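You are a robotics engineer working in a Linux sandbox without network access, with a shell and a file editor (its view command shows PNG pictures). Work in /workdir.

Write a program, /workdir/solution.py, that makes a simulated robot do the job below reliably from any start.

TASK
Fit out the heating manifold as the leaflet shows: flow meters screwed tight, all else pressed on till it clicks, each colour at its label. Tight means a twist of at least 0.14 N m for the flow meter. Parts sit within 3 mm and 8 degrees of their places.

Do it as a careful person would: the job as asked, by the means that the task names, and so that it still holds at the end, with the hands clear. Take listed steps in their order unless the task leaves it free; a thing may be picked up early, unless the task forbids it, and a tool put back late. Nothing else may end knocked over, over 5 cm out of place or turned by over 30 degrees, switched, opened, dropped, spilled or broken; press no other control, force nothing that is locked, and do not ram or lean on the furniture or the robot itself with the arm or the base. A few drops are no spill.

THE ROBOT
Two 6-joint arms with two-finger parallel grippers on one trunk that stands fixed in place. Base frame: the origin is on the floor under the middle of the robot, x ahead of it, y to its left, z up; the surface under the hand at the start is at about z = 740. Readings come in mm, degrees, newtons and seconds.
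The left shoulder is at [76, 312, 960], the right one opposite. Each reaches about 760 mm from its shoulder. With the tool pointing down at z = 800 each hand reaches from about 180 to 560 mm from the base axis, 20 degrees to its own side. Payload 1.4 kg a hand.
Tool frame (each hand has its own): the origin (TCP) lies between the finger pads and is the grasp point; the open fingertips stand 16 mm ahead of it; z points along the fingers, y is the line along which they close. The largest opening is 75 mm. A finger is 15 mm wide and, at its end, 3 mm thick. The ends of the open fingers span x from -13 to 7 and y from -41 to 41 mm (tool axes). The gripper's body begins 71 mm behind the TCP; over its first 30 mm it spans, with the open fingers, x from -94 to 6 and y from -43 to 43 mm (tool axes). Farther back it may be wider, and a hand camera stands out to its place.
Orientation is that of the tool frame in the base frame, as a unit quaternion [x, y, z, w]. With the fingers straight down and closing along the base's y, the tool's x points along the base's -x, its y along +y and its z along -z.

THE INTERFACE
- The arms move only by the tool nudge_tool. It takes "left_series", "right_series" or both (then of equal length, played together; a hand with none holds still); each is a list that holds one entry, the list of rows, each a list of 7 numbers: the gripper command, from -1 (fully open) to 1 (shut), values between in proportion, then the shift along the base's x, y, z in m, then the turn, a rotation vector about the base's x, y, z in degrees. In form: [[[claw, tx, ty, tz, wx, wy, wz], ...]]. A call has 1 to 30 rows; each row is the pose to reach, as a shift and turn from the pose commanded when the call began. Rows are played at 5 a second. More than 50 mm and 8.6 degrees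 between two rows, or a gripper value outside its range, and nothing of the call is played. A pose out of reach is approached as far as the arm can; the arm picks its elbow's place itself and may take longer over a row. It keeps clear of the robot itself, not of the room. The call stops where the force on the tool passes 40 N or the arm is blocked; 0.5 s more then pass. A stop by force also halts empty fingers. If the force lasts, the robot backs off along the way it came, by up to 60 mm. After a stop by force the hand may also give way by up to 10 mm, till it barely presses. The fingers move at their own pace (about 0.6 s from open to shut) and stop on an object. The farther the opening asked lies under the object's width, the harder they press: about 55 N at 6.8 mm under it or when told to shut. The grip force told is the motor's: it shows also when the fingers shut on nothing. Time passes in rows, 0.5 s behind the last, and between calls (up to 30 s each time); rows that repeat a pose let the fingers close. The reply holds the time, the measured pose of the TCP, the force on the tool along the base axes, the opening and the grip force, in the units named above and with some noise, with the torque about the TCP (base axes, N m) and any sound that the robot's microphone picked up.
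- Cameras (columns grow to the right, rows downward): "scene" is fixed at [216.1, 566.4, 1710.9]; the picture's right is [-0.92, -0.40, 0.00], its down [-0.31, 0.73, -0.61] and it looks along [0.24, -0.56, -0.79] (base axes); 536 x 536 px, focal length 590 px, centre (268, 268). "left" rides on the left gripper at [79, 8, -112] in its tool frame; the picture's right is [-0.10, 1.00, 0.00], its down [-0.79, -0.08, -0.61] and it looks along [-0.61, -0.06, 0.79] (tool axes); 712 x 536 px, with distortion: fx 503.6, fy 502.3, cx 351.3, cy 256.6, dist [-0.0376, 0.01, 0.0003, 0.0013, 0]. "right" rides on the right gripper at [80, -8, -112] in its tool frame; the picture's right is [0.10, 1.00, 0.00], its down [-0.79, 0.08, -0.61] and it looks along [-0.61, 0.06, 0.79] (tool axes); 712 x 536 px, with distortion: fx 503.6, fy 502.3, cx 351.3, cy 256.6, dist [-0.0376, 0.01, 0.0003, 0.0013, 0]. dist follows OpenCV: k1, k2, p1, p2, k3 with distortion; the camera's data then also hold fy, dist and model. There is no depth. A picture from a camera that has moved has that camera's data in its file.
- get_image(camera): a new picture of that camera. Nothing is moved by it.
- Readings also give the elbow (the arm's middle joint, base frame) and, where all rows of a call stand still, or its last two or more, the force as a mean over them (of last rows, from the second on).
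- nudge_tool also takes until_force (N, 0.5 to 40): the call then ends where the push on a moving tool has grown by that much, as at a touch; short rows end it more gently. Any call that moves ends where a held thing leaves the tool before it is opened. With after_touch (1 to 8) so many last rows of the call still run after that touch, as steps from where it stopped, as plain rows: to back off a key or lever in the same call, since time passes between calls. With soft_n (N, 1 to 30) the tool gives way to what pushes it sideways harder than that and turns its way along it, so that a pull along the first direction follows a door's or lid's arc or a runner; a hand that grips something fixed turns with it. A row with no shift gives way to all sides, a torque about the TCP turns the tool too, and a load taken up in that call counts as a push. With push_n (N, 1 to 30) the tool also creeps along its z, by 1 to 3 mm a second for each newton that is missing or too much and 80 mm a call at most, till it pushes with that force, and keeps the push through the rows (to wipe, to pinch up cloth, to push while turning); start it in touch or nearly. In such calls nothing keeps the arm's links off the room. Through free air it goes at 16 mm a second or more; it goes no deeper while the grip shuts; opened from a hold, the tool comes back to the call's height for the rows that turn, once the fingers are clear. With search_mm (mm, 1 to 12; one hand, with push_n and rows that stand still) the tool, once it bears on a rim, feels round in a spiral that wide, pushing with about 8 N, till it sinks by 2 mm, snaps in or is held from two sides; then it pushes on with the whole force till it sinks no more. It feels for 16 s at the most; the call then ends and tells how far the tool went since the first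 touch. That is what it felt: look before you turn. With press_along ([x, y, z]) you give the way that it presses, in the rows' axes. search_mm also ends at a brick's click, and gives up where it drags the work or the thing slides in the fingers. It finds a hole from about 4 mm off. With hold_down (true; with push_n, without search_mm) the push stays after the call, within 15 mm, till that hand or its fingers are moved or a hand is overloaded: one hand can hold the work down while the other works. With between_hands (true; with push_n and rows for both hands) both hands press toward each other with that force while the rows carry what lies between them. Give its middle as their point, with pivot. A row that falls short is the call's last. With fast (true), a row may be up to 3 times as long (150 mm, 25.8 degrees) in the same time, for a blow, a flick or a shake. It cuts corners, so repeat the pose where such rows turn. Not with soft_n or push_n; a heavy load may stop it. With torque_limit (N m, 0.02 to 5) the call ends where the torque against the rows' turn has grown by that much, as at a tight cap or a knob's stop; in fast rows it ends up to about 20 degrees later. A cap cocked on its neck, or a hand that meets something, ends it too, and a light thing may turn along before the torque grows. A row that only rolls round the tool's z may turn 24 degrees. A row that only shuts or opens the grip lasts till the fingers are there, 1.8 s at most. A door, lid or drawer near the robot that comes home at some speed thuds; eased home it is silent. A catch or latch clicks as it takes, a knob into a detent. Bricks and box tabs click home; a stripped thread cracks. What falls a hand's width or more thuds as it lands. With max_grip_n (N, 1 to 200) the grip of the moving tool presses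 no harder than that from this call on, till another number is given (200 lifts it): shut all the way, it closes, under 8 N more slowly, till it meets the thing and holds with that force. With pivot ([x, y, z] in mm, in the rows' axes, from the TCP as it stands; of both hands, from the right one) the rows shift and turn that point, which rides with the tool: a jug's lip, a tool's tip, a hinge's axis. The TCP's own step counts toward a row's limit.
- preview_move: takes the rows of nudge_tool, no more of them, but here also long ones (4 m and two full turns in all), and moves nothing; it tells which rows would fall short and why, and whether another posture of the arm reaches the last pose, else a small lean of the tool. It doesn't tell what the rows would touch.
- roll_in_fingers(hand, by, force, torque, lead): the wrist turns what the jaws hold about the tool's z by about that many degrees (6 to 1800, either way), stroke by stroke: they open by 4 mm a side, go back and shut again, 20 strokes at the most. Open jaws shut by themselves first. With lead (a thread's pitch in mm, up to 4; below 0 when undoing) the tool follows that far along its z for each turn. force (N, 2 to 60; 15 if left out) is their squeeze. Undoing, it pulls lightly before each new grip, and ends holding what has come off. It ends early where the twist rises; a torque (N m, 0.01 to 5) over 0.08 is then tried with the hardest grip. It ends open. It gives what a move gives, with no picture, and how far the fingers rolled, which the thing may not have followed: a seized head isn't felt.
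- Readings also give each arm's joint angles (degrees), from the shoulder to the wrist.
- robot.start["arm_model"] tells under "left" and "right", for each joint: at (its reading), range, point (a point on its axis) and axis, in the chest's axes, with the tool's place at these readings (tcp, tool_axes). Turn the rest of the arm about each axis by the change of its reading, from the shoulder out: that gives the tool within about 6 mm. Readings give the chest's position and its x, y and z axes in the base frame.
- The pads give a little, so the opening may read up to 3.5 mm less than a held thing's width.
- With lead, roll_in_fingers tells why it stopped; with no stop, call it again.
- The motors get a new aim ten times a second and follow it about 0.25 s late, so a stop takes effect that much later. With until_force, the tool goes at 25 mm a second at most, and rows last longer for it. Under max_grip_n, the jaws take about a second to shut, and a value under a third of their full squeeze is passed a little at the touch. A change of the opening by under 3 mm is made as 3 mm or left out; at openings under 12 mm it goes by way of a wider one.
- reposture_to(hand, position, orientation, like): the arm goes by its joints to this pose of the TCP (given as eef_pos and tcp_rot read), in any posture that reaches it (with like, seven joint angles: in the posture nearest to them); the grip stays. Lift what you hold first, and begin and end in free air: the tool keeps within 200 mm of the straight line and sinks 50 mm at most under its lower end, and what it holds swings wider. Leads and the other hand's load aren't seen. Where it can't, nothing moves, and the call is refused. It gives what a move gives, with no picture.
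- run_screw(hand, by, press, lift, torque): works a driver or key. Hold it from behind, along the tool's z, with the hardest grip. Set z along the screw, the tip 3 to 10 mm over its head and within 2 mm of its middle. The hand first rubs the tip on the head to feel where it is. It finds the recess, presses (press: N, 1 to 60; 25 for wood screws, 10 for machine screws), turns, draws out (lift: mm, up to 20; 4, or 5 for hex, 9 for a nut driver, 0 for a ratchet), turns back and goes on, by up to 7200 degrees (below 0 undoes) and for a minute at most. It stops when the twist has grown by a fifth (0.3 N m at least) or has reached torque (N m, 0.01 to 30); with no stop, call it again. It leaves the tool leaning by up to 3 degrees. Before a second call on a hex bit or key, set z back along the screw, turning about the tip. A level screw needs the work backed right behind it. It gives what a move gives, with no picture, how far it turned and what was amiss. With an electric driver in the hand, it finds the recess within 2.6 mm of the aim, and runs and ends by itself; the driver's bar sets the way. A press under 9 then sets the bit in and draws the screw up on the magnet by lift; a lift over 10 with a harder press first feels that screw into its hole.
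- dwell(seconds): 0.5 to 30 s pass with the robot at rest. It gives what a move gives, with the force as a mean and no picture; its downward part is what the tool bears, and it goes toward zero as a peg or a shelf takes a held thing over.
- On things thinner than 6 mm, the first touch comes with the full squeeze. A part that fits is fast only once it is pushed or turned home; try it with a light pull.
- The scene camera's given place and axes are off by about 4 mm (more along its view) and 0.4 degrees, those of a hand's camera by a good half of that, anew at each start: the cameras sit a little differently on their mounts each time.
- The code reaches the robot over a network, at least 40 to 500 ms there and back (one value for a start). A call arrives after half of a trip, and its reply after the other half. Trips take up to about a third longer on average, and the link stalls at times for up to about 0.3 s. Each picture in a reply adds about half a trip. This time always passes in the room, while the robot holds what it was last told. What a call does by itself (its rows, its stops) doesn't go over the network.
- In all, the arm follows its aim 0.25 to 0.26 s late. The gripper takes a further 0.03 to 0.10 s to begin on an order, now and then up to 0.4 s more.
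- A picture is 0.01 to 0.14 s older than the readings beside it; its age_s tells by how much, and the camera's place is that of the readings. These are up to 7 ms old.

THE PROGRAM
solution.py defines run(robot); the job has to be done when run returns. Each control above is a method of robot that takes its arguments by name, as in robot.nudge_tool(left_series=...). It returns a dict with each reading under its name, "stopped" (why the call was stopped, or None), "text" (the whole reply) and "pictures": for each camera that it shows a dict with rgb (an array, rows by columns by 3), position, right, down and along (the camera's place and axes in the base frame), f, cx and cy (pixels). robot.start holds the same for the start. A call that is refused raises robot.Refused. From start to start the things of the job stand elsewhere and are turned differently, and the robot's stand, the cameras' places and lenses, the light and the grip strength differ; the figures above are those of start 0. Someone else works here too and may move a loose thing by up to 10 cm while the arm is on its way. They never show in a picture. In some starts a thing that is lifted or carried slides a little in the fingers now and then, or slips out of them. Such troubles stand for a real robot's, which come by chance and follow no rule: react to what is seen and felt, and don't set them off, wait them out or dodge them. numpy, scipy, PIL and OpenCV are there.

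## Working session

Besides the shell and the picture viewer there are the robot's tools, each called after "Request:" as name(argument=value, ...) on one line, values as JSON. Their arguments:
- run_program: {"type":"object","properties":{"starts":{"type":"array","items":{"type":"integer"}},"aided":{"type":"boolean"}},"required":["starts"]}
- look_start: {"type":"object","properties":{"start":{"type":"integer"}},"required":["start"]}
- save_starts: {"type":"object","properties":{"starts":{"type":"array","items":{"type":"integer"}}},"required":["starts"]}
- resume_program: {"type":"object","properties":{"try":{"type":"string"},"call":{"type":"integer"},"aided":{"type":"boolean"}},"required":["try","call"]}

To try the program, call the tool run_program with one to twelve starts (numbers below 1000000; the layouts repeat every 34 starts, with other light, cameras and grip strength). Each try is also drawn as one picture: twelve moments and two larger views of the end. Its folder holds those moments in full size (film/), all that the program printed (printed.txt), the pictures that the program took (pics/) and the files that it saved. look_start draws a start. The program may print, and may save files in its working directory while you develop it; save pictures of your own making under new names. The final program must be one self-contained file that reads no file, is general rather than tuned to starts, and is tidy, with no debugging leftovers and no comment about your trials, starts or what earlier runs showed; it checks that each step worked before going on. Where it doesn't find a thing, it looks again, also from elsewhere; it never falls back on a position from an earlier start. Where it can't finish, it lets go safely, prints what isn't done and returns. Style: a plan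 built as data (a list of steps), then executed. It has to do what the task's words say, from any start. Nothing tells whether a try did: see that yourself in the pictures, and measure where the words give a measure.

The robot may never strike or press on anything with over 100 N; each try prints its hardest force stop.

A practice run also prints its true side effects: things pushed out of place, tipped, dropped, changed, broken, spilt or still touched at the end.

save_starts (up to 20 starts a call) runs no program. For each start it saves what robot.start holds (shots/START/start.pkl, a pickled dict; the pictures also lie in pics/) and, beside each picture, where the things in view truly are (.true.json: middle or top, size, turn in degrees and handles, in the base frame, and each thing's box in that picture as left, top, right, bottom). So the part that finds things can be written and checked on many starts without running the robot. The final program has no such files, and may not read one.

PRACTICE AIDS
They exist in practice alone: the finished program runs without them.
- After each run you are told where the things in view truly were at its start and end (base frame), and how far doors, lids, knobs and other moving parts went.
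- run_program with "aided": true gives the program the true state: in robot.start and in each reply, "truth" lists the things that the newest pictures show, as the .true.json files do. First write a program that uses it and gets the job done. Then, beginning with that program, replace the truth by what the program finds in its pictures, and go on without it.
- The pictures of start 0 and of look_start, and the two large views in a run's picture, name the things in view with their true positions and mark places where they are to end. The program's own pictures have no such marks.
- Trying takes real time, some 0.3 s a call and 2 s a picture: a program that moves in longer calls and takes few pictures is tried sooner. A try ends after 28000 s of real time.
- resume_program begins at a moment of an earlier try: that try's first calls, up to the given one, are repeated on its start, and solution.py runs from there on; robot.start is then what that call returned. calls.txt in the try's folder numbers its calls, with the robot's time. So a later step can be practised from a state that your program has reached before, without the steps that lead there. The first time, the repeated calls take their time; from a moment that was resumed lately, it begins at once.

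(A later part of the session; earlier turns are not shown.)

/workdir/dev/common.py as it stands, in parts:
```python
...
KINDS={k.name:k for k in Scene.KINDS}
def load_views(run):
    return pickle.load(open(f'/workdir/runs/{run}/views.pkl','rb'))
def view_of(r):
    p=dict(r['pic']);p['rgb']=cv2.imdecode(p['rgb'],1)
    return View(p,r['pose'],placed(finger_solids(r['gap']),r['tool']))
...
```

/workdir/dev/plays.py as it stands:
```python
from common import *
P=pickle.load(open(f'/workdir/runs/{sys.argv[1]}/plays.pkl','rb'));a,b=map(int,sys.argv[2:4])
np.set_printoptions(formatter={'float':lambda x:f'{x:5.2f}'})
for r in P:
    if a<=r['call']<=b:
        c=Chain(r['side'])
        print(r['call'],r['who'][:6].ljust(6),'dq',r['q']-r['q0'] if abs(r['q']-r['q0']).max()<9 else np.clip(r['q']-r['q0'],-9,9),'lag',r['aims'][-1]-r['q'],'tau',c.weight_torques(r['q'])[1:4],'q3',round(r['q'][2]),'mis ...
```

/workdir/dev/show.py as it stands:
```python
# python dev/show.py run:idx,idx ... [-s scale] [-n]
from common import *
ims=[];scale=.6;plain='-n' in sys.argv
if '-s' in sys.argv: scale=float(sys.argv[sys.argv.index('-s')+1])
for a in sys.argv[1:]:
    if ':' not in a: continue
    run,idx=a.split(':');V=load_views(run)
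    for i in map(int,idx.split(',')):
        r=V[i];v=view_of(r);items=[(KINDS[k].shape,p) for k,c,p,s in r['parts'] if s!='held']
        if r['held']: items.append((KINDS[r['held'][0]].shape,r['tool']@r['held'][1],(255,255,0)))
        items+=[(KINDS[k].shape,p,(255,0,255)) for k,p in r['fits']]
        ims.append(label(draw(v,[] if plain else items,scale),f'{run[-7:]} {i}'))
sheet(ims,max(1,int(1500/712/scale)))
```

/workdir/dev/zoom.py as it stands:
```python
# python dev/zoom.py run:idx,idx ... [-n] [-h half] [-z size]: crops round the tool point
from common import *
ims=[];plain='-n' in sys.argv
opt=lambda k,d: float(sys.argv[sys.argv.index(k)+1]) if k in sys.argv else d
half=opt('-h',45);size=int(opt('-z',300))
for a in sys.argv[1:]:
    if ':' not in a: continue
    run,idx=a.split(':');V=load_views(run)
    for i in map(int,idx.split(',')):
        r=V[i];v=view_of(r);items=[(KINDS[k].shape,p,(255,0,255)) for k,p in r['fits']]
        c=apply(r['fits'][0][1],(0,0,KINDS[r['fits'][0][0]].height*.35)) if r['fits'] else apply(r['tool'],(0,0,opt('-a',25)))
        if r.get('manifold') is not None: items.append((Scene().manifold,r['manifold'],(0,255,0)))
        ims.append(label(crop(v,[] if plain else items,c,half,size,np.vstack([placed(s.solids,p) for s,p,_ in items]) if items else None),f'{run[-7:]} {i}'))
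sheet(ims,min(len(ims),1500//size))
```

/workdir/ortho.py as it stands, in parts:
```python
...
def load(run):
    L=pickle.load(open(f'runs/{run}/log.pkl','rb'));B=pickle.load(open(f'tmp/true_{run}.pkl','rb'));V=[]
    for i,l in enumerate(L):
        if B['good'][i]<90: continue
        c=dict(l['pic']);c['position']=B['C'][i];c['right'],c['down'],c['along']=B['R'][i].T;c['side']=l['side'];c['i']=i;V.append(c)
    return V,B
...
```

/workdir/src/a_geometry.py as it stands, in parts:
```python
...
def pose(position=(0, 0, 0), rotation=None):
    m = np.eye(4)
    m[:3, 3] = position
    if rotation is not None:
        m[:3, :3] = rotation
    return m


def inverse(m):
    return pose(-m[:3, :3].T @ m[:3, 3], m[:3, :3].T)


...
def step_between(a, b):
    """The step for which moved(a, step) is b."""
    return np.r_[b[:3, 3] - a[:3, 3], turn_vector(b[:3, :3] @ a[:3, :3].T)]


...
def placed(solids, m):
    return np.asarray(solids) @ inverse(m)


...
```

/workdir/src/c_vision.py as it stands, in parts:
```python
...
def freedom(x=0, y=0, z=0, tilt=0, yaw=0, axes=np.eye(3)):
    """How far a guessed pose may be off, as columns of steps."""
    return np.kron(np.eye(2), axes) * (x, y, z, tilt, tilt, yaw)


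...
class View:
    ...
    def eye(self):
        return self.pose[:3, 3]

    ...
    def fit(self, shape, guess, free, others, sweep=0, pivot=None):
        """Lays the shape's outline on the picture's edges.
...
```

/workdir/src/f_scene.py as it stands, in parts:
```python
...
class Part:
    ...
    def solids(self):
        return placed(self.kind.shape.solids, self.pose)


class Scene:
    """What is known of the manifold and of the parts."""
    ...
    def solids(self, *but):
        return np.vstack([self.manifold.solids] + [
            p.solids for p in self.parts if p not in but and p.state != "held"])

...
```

View /workdir/tmp/a.png

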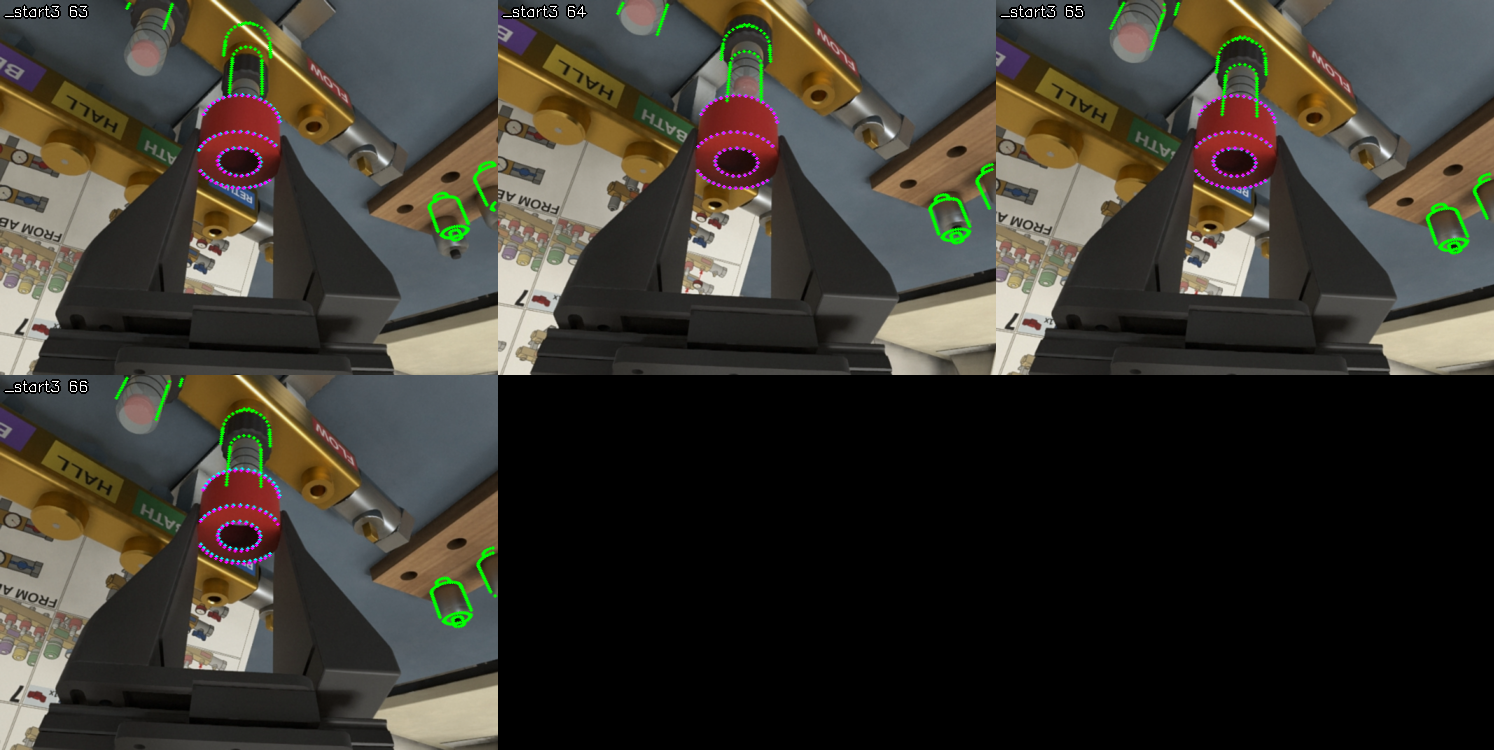

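```bash
cd /workdir && for s in 0 1 2; do echo "== $s"; grep "CARRY\|over\|landed\|slid\|pushed\|down\|snap\|None$\|left the" runs/020_start$s/dev.txt | sed 's/ F \[.*//; s/  */ /g; s/press on the //; s/screw in the //' | awk '/CARRY/{line=$0;sub(/\[[-0-9. ]*\] [lr] /,"",line);pend=line;next} /manifold None/{if(pend){printf "\n%s\n   ",substr(pend,1,100);pend=""};printf "NOREG ";next} /over|landed|slid|pushed|down/{if(pend){printf "\n%s\n   ",substr(pend,1,100);pend=""}; gsub(/\[ /,"[");  if($2=="pushed") printf "P%s z%s ",$3,$6; else printf "%s %s %s %s] ",substr($2,1,1),$3,$4,$5} /snap/{printf "SNAP "} /left the/{printf "DROP "}'; done | cut -c1-420
```

```text
== 0

[48] CARRY flow meter at circuit 1 g25/21 lean 14 -2>-35 w -7.9 [-50.0 82.5 804.0]
   o [0.4 -0.9 3.6] l [0.3 -0.3 1.6] o [0.8 -0.8 5.0] l [-2.2 1.4 -3.2] o [2.6 -0.5 2.4] l [2.1 -1.4 0.9] o [-2.0 0.7 -2.9] l [-2.5 0.4 -4.6] 
[236] CARRY flow meter at circuit 2 g25/21 lean 22 -4>-40 w -9.9 [-50.0 27.5 804.0]
   d [-0.1 1.1 2.3] 
[252] CARRY flow meter at circuit 2 g25/21 lean 10 50>30 w -6.9 [-50.0 27.5 804.0]
   d [-0.7 -3.1 0.8] 
[272] CARRY flow meter at circuit 2 g25/21 lean 10 50>30 w -6.9 [-50.0 27.5 804.0]
   d [2.2 -2.2 1.3] 
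[288] CARRY flow meter at circuit 2 g25/21 lean 10 49>30 w -6.9 [-50.0 27.5 804.0]
   d [1.4 -2.4 0.8] 
[307] CARRY flow meter at circuit 3 g25/21 lean 10 49>24 w -6.9 [-50.0 -27.5 804.0]
   d [3.1 -2.2 1.6] 
[325] CARRY flow meter at circuit 3 g25/21 lean 10 49>24 w -6.9 [-50.0 -27.5 804.0]
   o [1.9 0.2 6.4] l [-0.6 0.2 -4.3] 
[399] CARRY flow meter at circuit 4 g25/21 lean 38 -7>-64 w -14.5 [-50.0 -82.5 804.0]
   d [-0.8 1.5 2.3] 
[420] CARRY flow meter at circuit 4 g25/21 lean 10 22>18 w -7.4 [-50.0 -82.5 804.0]
   o [2.3 0.2 6.9] l [-0.9 -0.9 -4.1] DROP DROP 
[530] CARRY lock collar at circuit 1 g33/13 lean 18 19>35 w -4.5 [-50.0 82.5 813.0]
   o [0.9 1.0 6.5] l [-2.7 -1.8 -18.2] s [0.6 0.1 2.7] SNAP P25 z0.3 
[553] CARRY lock collar at circuit 2 g33/13 lean 10 -13>70 w -4.4 [-50.0 27.5 813.0]
   o [0.6 0.8 6.2] l [-4.7 -3.0 -22.8] s [0.4 0.6 2.4] SNAP P25 z0.3 
[573] CARRY lock collar at circuit 3 g33/13 lean 10 -17>48 w -4.1 [-50.0 -27.5 813.0]
   o [0.8 0.2 5.4] l [-4.1 -2.0 -17.1] s [1.5 -0.0 24.3] o [1.1 0.4 6.3] l [-3.9 -1.9 -16.7] s [0.4 -0.3 3.1] SNAP P25 z0.3 
[601] CARRY green valve head at circuit 1 g42/38 lean 38 -10>30 w -9.5 [ 50.0 82.5 838.0]
   o [-0.2 0.1 1.5] l [0.1 0.1 -4.4] SNAP P25 z0.0 
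[623] CARRY yellow valve head at circuit 2 g42/42 lean 34 13>49 w -10.5 [ 50.0 27.5 838.0]
   o [0.0 -0.6 1.3] l [0.7 0.5 -4.6] SNAP P25 z0.2 
[648] CARRY purple valve head at circuit 3 g42/42 lean 58 -4>52 w -15.8 [ 50.0 -27.5 838.0]
   o [0.8 0.2 3.9] l [0.2 0.3 -4.3] SNAP P25 z-0.1 
[669] CARRY orange valve head at circuit 4 g42/42 lean 26 -10>46 w -8.0 [ 50.0 -82.5 838.0]
   o [-0.1 -0.0 0.1] l [0.3 -1.1 -4.1] SNAP P25 z0.1 
[691] CARRY blue thermometer at the return bar g40/20 lean 30 -36>-46 w -10.0 [ 50.0 142.5 839.5]
   o [0.3 0.1 1.3] l [0.6 0.1 -2.2] SNAP P25 z1.2 
[713] CARRY red thermometer at the flow bar g40/20 lean 10 3>-7 w -3.4 [-50.0 142.5 804.0]
   o [1.9 -0.8 4.4] l [0.9 0.7 -2.6] SNAP P25 z0.5 
[734] CARRY blue wing handle at the return bar g14/11 lean 10 -79>30 w -20.6 [-225.0 -30.0 740.0]
   d [0.5 -0.8 3.5] 
[754] CARRY blue wing handle at the return bar g55/17 lean 22 300>0 w -20.6 [ 50.0 202.5 840.5]
   o [1.2 0.3 4.9] l [0.8 0.8 -7.7] SNAP P25 z2.3 
[777] CARRY red wing handle at the flow bar g14/11 lean 10 -82>90 w -6.7 [-225.0 70.0 740.0]
   d [-1.2 -1.3 3.1] 
[796] CARRY red wing handle at the flow bar g14/11 lean 10 270>-90 w -6.7 [-50.0 202.5 805.0]
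   o [1.7 -0.1 4.9] l [0.1 1.2 -9.3] P25 z2.8 SNAP P31 z1.1 
[830] CARRY air vent at the flow bar g32/39 lean 46 5>-59 w -14.5 [ -50.0 -137.5 804.0]
   d [-2.2 3.0 0.9] 
[849] CARRY air vent at the flow bar g32/33 lean 10 50>11 w -2.5 [ -50.0 -137.5 804.0]
   d [-3.0 -0.9 1.3] == 1

[48] CARRY flow meter at circuit 1 g25/21 lean 14 -6>-35 w -7.9 [-50.0 82.5 804.0]
   o [1.4 -0.1 2.8] l [1.0 -0.4 2.6] o [2.4 -1.2 8.3] l [-2.4 1.1 -3.0] o [7.4 -3.4 22.8] l [2.4 -1.3 2.7] o [-1.4 2.0 -4.3] l [-1.6 1.6 -4.1] == 2

[48] CARRY flow meter at circuit 1 g25/21 lean 18 -4>-34 w -8.9 [-50.0 82.5 804.0]
   o [1.5 -0.2 2.9] l [-2.0 1.2 -2.9] o [0.8 -0.6 5.4] l [-1.3 0.7 -3.0] o [-4.1 2.8 -6.1] l [-2.6 2.7 -3.4] o [-1.9 1.2 -1.7] l [-2.3 3.5 -4.3] 
[166] CARRY flow meter at circuit 2 g25/21 lean 26 -6>-46 w -11.2 [-50.0 27.5 804.0]
   d [-0.7 3.2 3.2] 
[188] CARRY flow meter at circuit 2 g25/21 lean 10 52>31 w -6.9 [-50.0 27.5 804.0]
   d [2.2 4.4 3.0] 
[206] CARRY flow meter at circuit 2 g25/21 lean 10 51>31 w -6.9 [-50.0 27.5 804.0]
   d [2.2 2.1 3.1] 
[223] CARRY flow meter at circuit 2 g25/21 lean 10 51>31 w -6.9 [-50.0 27.5 804.0]
   d [0.4 -0.7 2.9] 
[239] CARRY flow meter at circuit 3 g25/21 lean 10 51>25 w -6.9 [-50.0 -27.5 804.0]
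   d [4.2 2.7 3.2] 
[256] CARRY flow meter at circuit 3 g25/21 lean 10 51>25 w -6.9 [-50.0 -27.5 804.0]
   d [1.9 -1.8 2.9] 
[272] CARRY flow meter at circuit 3 g25/21 lean 10 51>25 w -6.9 [-50.0 -27.5 804.0]
   d [0.7 0.3 3.1] 
[290] CARRY flow meter at circuit 3 g25/21 lean 10 51>25 w -6.9 [-50.0 -27.5 804.0]
   d [2.9 0.3 2.7] 
[307] CARRY flow meter at circuit 4 g25/21 lean 10 51>19 w -6.9 [-50.0 -82.5 804.0]
   d [-1.7 -5.3 3.3] 
[325] CARRY flow meter at circuit 4 g25/21 lean 10 51>19 w -6.9 [-50.0 -82.5 804.0]
   o [1.5 0.4 7.1] l [-1.0 -0.4 -4.6] 
[399] CARRY lock collar at circuit 1 g33/13 lean 14 -2>36 w -3.5 [-50.0 82.5 813.0]
   d [-2.1 -0.4 0.5] 
[417] CARRY lock collar at circuit 1 g33/13 lean 14 23>36 w -3.5 [-50.0 82.5 813.0]
   d [-1.7 -0.7 0.6] 
[434] CARRY lock collar at circuit 1 g33/13 lean 14 23>36 w -3.5 [-50.0 82.5 813.0]
   o [-4.9 -4.4 -20.2] l [-5.7 -3.9 -13.1] s [-5.2 -2.6 29.9] o [-4.1 -3.2 -17.5] l [-4.7 -3.3 -14.9] s [-4.4 -2.0 32.7] o [-3.1 -4.5 -17.2] l [-3.9 -4.1 -11.4] s [-2.9 -3.5 32.8] o [-4.9 -3.5 -17.9] l [-4.6 -3.3 -15.8] s [-4.9 -1.4 32.6] 
[482] CARRY yellow valve head at circuit 2 g42/38 lean 30 8>26 w -7.5 [ 50.0 27.5 838.0]
   o [-0.1 0.2 -3.7] l [-0.1 1.3 -4.6] SNAP P25 z0.2 
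[507] CARRY purple valve head at circuit 3 g42/42 lean 54 -32>37 w -15.7 [ 50.0 -27.5 838.0]
   o [1.1 -0.1 4.8] l [0.4 -1.6 -5.0] SNAP P25 z0.0 
[531] CARRY orange valve head at circuit 4 g42/42 lean 26 -11>47 w -7.8 [ 50.0 -82.5 838.0]
   o [0.1 -0.7 2.2] l [0.1 -0.2 -4.9] SNAP P25 z-0.5 
[554] CARRY blue thermometer at the return bar g40/20 lean 34 -5>-11 w -9.3 [ 50.0 142.5 839.5]
   o [1.2 -0.5 6.6] l [-0.9 0.4 -3.6] SNAP P25 z1.4 
[577] CARRY red thermometer at the flow bar g40/20 lean 10 2>-4 w -3.5 [-50.0 142.5 804.0]
   o [1.2 0.1 5.5] l [1.2 0.4 -3.6] SNAP P25 z-0.2 
[598] CARRY blue wing handle at the return bar g14/11 lean 46 54>45 w -21.6 [-185.0 70.0 740.0]
   d [4.8 -1.3 0.8] 
[618] CARRY blue wing handle at the return bar g14/11 lean 10 -4>45 w -21.6 [-185.0 70.0 740.0]
   d [-3.8 0.5 0.3] 
[634] CARRY blue wing handle at the return bar g55/17 lean 30 315>0 w -21.6 [ 50.0 202.5 840.5]
   NOREG o [0.1 -0.7 4.0] l [0.5 -0.3 3.6] o [0.3 -0.2 3.5] l [1.3 0.1 3.9] o [2.1 -0.6 4.6] l [2.8 -0.4 3.9] o [0.1 -0.0 4.9] l [0.1 0.8 4.0] o [1.1 1.8 6.1] l [1.0 2.3 4.2] o [0.2 -2.3 4.7] l [0.8 -1.8 4.2] o [4.1 -0.2 6.9] l [4.4 0.4 3.6] NOREG o [-1.9 0.4 5.2] l [-2.1 -0.1 4.0] d [1.4 2.7 2.5] 
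[699] CARRY blue wing handle at the return bar g55/17 lean 30 329>0 w -21.6 [ 50.0 202.5 840.5]
   NOREG o [0.4 -0.8 5.2] l [0.2 -0.3 3.4] o [1.2 -0.9 5.8] l [1.1 0.2 3.7] o [2.9 -0.3 6.0] l [2.5 0.1 3.9] o [-0.4 -0.2 4.8] l [-0.8 -0.0 4.1] o [1.4 1.5 6.1] l [1.3 1.2 4.2] o [1.1 -1.9 7.3] l [1.3 -1.6 3.9] o [3.7 -0.9 6.6] l [4.2 -0.9 4.0] o [-1.3 -0.7 6.7] l [-1.3 0.1 3.8] d [0.8 0.3 3.1] 
[756] CARRY blue wing handle at the return bar g55/17 lean 30 328>0 w -21.6 [ 50.0 202.5 840.5]
   NOREG o [1.1 -0.2 4.2] l [2.3 0.2 3.0] o [1.2 -1.2 5.5] l [1.7 -0.1 3.4] o [2.6 -0.7 8.3] l [2.0 -0.8 4.0] o [-0.1 -0.4 5.2] l [-0.1 -0.0 4.3] o [0.3 0.7 5.5] l [0.3 1.7 4.0] o [0.7 -2.1 5.8] l [0.9 -1.4 4.1] o [4.0 0.3 8.8] l [3.3 0.4 3.8] o [-1.6 -0.4 6.4] l [-1.5 -0.1 4.3] d [0.7 2.7 2.7] 
[817] CARRY red wing handle at the flow bar g14/11 lean 10 -97>90 w -7.4 [-225.0 70.0 740.0]
   d [-0.4 -1.8 2.6] 
[837] CARRY red wing handle at the flow bar g14/11 lean 10 270>-90 w -6.9 [-50.0 202.5 805.0]
   o [0.8 -1.1 5.2] l [-0.6 -0.5 -10.2] SNAP P25 z0.2 
[859] CARRY air vent at the return bar g32/33 lean 14 4>-45 w -6.3 [-185.0 70.0 740.0]
   d [-0.3 2.1 1.1] 
[876] CARRY air vent at the return bar g32/39 lean 22 46>10 w -6.3 [ 50.0 -137.5 839.5]
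   d [-3.1 0.3 1.2] 
[894] CARRY air vent at the return bar g32/39 lean 22 47>10 w -6.3 [ 50.0 -137.5 839.5]
   d [-2.4 -1.2 1.3] 
[912] CARRY air vent at the return bar g32/39 lean 22 46>10 w -6.3 [ 50.0 -137.5 839.5]
   d [-2.5 -0.3 1.5] 
[929] CARRY air vent at the return bar g32/39 lean 22 46>10 w -6.3 [ 50.0 -137.5 839.5]
   d [-2.9 -0.7 1.4] 
[946] CARRY air vent at the flow bar g32/33 lean 10 46>12 w -2.5 [ -50.0 -137.5 804.0]
   o [1.3 -0.1 4.4] l [0.1 0.1 -10.4] SNAP P25 z0.1 
```

```bash
cd /workdir && cat > dev/t10.py <<'EOF'
from common import *
# re-run manifold fit on views where it failed
for run in sys.argv[1:]:
    V=load_views(run)
    for i,r in enumerate(V):
        if 'manifold' in r and r['manifold'] is None:
            v=view_of(r);sc=Scene();sc.parts=[Part(KINDS[k],c,p,s) for k,c,p,s in r['parts']]
            others=sc.solids()[len(sc.manifold.solids):]
            if r['held']: others=np.vstack([others,placed(KINDS[r['held'][0]].shape.solids,r['tool']@r['held'][1])])
            out=[]
            for sw in (8,13,20):
                f=v.fit(sc.manifold,np.eye(4),freedom(2,2,2,.4,.4),others,sw,v.eye);out.append(f'{f.support:.2f}/{f.count} {step_between(np.eye(4),inverse(v.pose)@f.pose@v.pose)[[0,1,2]].round(1)}')
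            print(run,i,r['held'] and r['held'][0],out)
EOF
python dev/t10.py 020_start0 020_start2 020_start3 | cut -c1-170
```

```text
020_start2 126 wing handle ['0.81/33 [0.80 0.10 0.20]', '0.81/33 [0.80 0.10 0.20]', '0.81/33 [0.80 0.10 0.20]']
020_start2 134 wing handle ['0.78/46 [ 0.10 -0.20 -0.00]', '0.78/46 [ 0.10 -0.10 -0.10]', '0.78/46 [ 0.10 -0.10 -0.10]']
020_start2 139 wing handle ['0.81/43 [ 0.50  0.30 -0.20]', '0.81/43 [ 0.50  0.30 -0.20]', '0.81/43 [ 0.50  0.30 -0.20]']
020_start2 152 wing handle ['0.79/34 [ 0.40  0.30 -0.10]', '0.79/34 [ 0.40  0.30 -0.10]', '0.79/34 [ 0.40  0.30 -0.10]']
020_start3 63 lock collar ['0.16/197 [0.30 0.20 1.00]', '0.15/197 [-0.50 -0.20  3.60]', '0.17/203 [-0.10  0.50  8.10]']
020_start3 64 lock collar ['0.30/191 [0.80 0.60 1.80]', '0.73/208 [ 0.10 -2.30  1.10]', '0.73/208 [ 0.10 -2.30  1.10]']
```

```bash
cd /workdir && python dev/show.py 020_start2:126,127,128 -s 0.7 && cp tmp/a.png tmp/b.png; grep -n "blue wing" -A8 runs/020_start0/dev.txt | grep "held\|CARRY" | cut -c1-120; python dev/zoom.py 020_start2:127,128,130,141 -h 45 -z 370 -n
```

```text
8-[48] CARRY screw in the flow meter at circuit 1 [  7.2 358.0 747.3] l g25/21 lean 14 -2>-35 w -7.9 [-50.0  82.5 804.0]
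13-[58] held 25 [-0.2 -0.3  0.5  0.2  1.1  0.0] 0.63 60 tilt 0.49 
14-[60] held 26 [ 0.5  0.4 -0.6 -0.0  0.2 -0.0] 0.7 61 tilt 0.55 
15-[62] held 27 [ 1.4 -0.7 -0.8 -0.6  0.3 -0.0] 0.68 63 tilt 0.47 
401:[734] CARRY press on the blue wing handle at the return bar [ -21.8 -404.5  739.9] r g14/11 lean 10 -79>30 w -20.6 [
406-[746] held 121 [-0.5  0.0 -1.7  0.9 -0.5  0.2] 0.71 108 tilt 0.8 
407-[749] held 122 [ 0.6  0.1 -1.7 -1.6 -0.6  0.4] 0.73 111 tilt 2.03 
410:[754] CARRY press on the blue wing handle at the return bar [-224.5  -30.8  740.0] l g55/17 lean 22 300>0 w -20.6 [ 
415-[767] held 125 [-0.6 -0.2 -1.1 -0.4  0.2  0.7] 0.56 122 tilt 1.08 
416-[769] held 126 [ 0.4 -0.1  1.0 -0.2  0.2  0.3] 0.56 122 tilt 0.76 
417-[771] held 127 [ 0.7  0.1 -0.4  0.1 -0.3  0.1] 0.58 122 tilt 1.05 
426-[777] CARRY press on the red wing handle at the flow bar [ -71.9 -353.4  739.7] r g14/11 lean 10 -82>90 w -6.7 [-225
431-[788] held 130 [-1.1 -0.2  0.0  0.5  1.3  0.3] 0.75 102 tilt 1.32 
432-[791] held 131 [-0.2  0.5 -0.1 -0.2  0.2 -0.2] 0.72 101 tilt 0.57 
```

View /workdir/tmp/b.png

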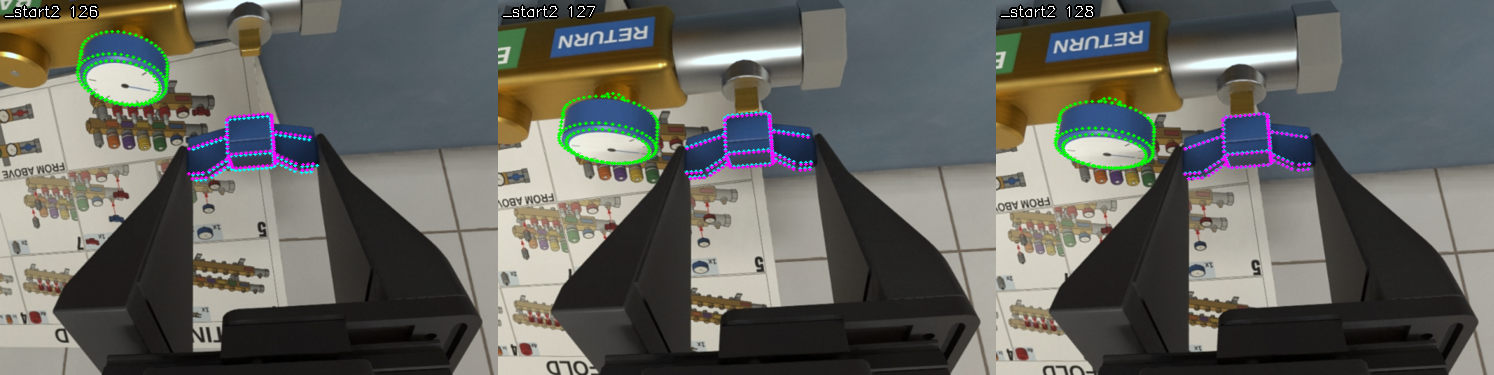

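View /workdir/tmp/a.png

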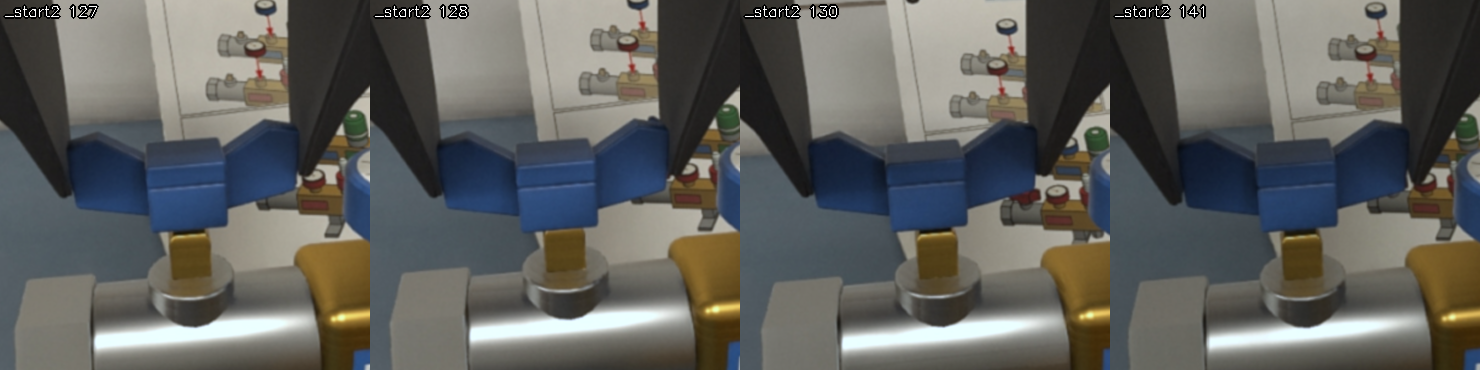

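```bash
cd /workdir && grep "CARRY\|landed\|snap" runs/015_start2/dev.txt | cut -c1-140; grep -l "handle" runs/0{0,1}*/printed.txt runs/0{0,1}*/dev.txt 2>/dev/null | tr '\n' ' '; python - <<'EOF'
import json,glob
T=json.load(open('/workdir/shots/2/pics/000_scene.true.json'))
print(T.keys())
for t in T['things']:
    if 'handle' in t['name'] or 'mani' in t['name']: print(t)
EOF
ls tmp | head -50
```

```text
[48] CARRY press on the blue wing handle at the return bar [  67.9 -390.2  740.6] r g55/17 lean 22 324>120 w -17.0 [-225.0   70.0  740.0]
[66] CARRY press on the blue wing handle at the return bar [-225.8   69.8  740.0] l g55/17 lean 30 -60>0 w -16.7 [ 50.0 202.5 840.5]
[70] CARRY press on the blue wing handle at the return bar [-152.2  125.8  740.6] l g55/17 lean 30 310>0 w -16.8 [ 50.0 202.5 840.5]
[91] landed [-1.5  1.1 -7.3  0.6  1.0] F [-0.5 -0.7  4.8] T [ 1 -8 -1] gap 54.5 grip 56.0 t 208.7
[93]    >> heard: snap
[98] CARRY press on the red wing handle at the flow bar [ -47.5 -320.2  740.5] r g14/11 lean 10 262>90 w -7.5 [-225.0   70.0  740.0]
[117] CARRY press on the red wing handle at the flow bar [-226.2   67.5  740.0] l g14/11 lean 10 -90>-90 w -6.9 [-50.0 202.5 805.0]
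[137] landed [-0.6 -0.6 -8.4 -2.2  1.9] F [-1.2  1.1  4.5] T [ 2 -6 -3] gap 14.0 grip 55.6 t 315.5
[139]    >> heard: snap
runs/004_start0/printed.txt runs/015_start2/printed.txt runs/010_start0/dev.txt runs/010_start31/dev.txt runs/013_start0/dev.txt runs/013_start1/dev.txt runs/013_start2/dev.txt runs/013_start3/dev.txt runs/014_start0/dev.txt runs/014_start1/dev.txt runs/014_start3/dev.txt runs/015_start0/dev.txt runs/015_start1/dev.txt runs/015_start2/dev.txt runs/015_start3/dev.txt dict_keys(['time_s', 'things'])
{'name': 'wing handle', 'centre': [487.0, -397.0, 752.0], 'size': [56.0, 15.0, 24.0], 'yaw': -99.0, 'tilt': 0, 'foot_top_z': [740.0, 764.0], 'box': [291, 163, 308, 182]}
{'name': 'wing handle', 'centre': [602.0, -468.0, 752.0], 'size': [56.0, 15.0, 24.0], 'yaw': -127.0, 'tilt': 0, 'foot_top_z': [740.0, 764.0], 'box': [261, 130, 283, 143]}
a.png
b.png
ba_005_start0.pkl
ba_005_start1.pkl
ba_005_start3.pkl
calviews0.pkl
calviews1.pkl
calviews3.pkl
layouts.pkl
m0.png
m1.png
m2.png
mask.png
obs_005_start0.npy
obs_005_start1.npy
obs_005_start3.npy
plan.pkl
t1.py
t2.py
t3.py
t4.py
t5.py
t6.py
t7.py
t8.py
t9.py
true_005_start0.pkl
true_005_start1.pkl
true_005_start3.pkl
```

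```bash
cd /workdir && python dev/plays.py 020_start3 539 543 | cut -c1-200; cat > dev/t11.py <<'EOF'
from common import *
V=load_views('020_start3')
for i in (63,64,65):
    r=V[i];v=view_of(r);sc=Scene();sc.parts=[Part(KINDS[k],c,p,s) for k,c,p,s in r['parts']]
    others=sc.solids()[len(sc.manifold.solids):];best=None
    for dx in (-10,-5,0,5,10):
      for dy in (-10,-5,0,5,10):
        f=v.fit(sc.manifold,pose((dx,dy,0)),freedom(6,6,6,2,2),others,13,v.eye)
        if best is None or f.support>best.support: best=f
    print(i,best.support,best.count,step_between(v.pose,inverse(best.pose)@v.pose),r['pic'].get('age_s'))
EOF
python dev/t11.py; grep -n "^54[0-4]" runs/020_start3/calls.txt | cut -c1-200
```

```text
539 follow dq [-0.04 -6.67 -2.14  8.73 -0.08 -0.01] lag [-0.13 -1.03 -0.95  0.43 -0.27  0.04] tau [ 6.28  4.19  0.32] q3 133 miss [-0.18  0.02 -0.02 -0.09 -0.22  0.09]
541 follow dq [ 9.00  9.00 -9.00  9.00 -0.24  0.31] lag [ 0.27  2.05 -2.57  1.23 -0.11 -0.39] tau [13.12  5.41  0.32] q3 24 miss [ 0.12  0.29 -1.58  0.77 -0.19 -0.29]
543 follow dq [-0.00 -4.42  9.00 -7.52  0.00 -0.20] lag [ 0.33 -1.09  0.39 -0.57 -0.10 -0.76] tau [12.96  5.58  0.35] q3 35 miss [ 0.21  0.74 -0.25  0.23 -0.09 -0.06]
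63 0.6621026912495955 229 [-6.35 -4.20 -6.89 -1.07  1.30 -0.12] 0.043
64 0.6358803727404575 238 [-0.01  0.15  2.16  0.55 -0.97 -0.06] 0.038
65 0.7100613429170436 217 [-0.79 -0.63 -0.29 -0.02 -0.13 -0.06] 0.034
540:540 1313.9 s nudge_tool
541:541 1314.0 s get_image
542:542 1320.4 s nudge_tool
543:543 1320.6 s get_image
544:544 1322.5 s nudge_tool
```

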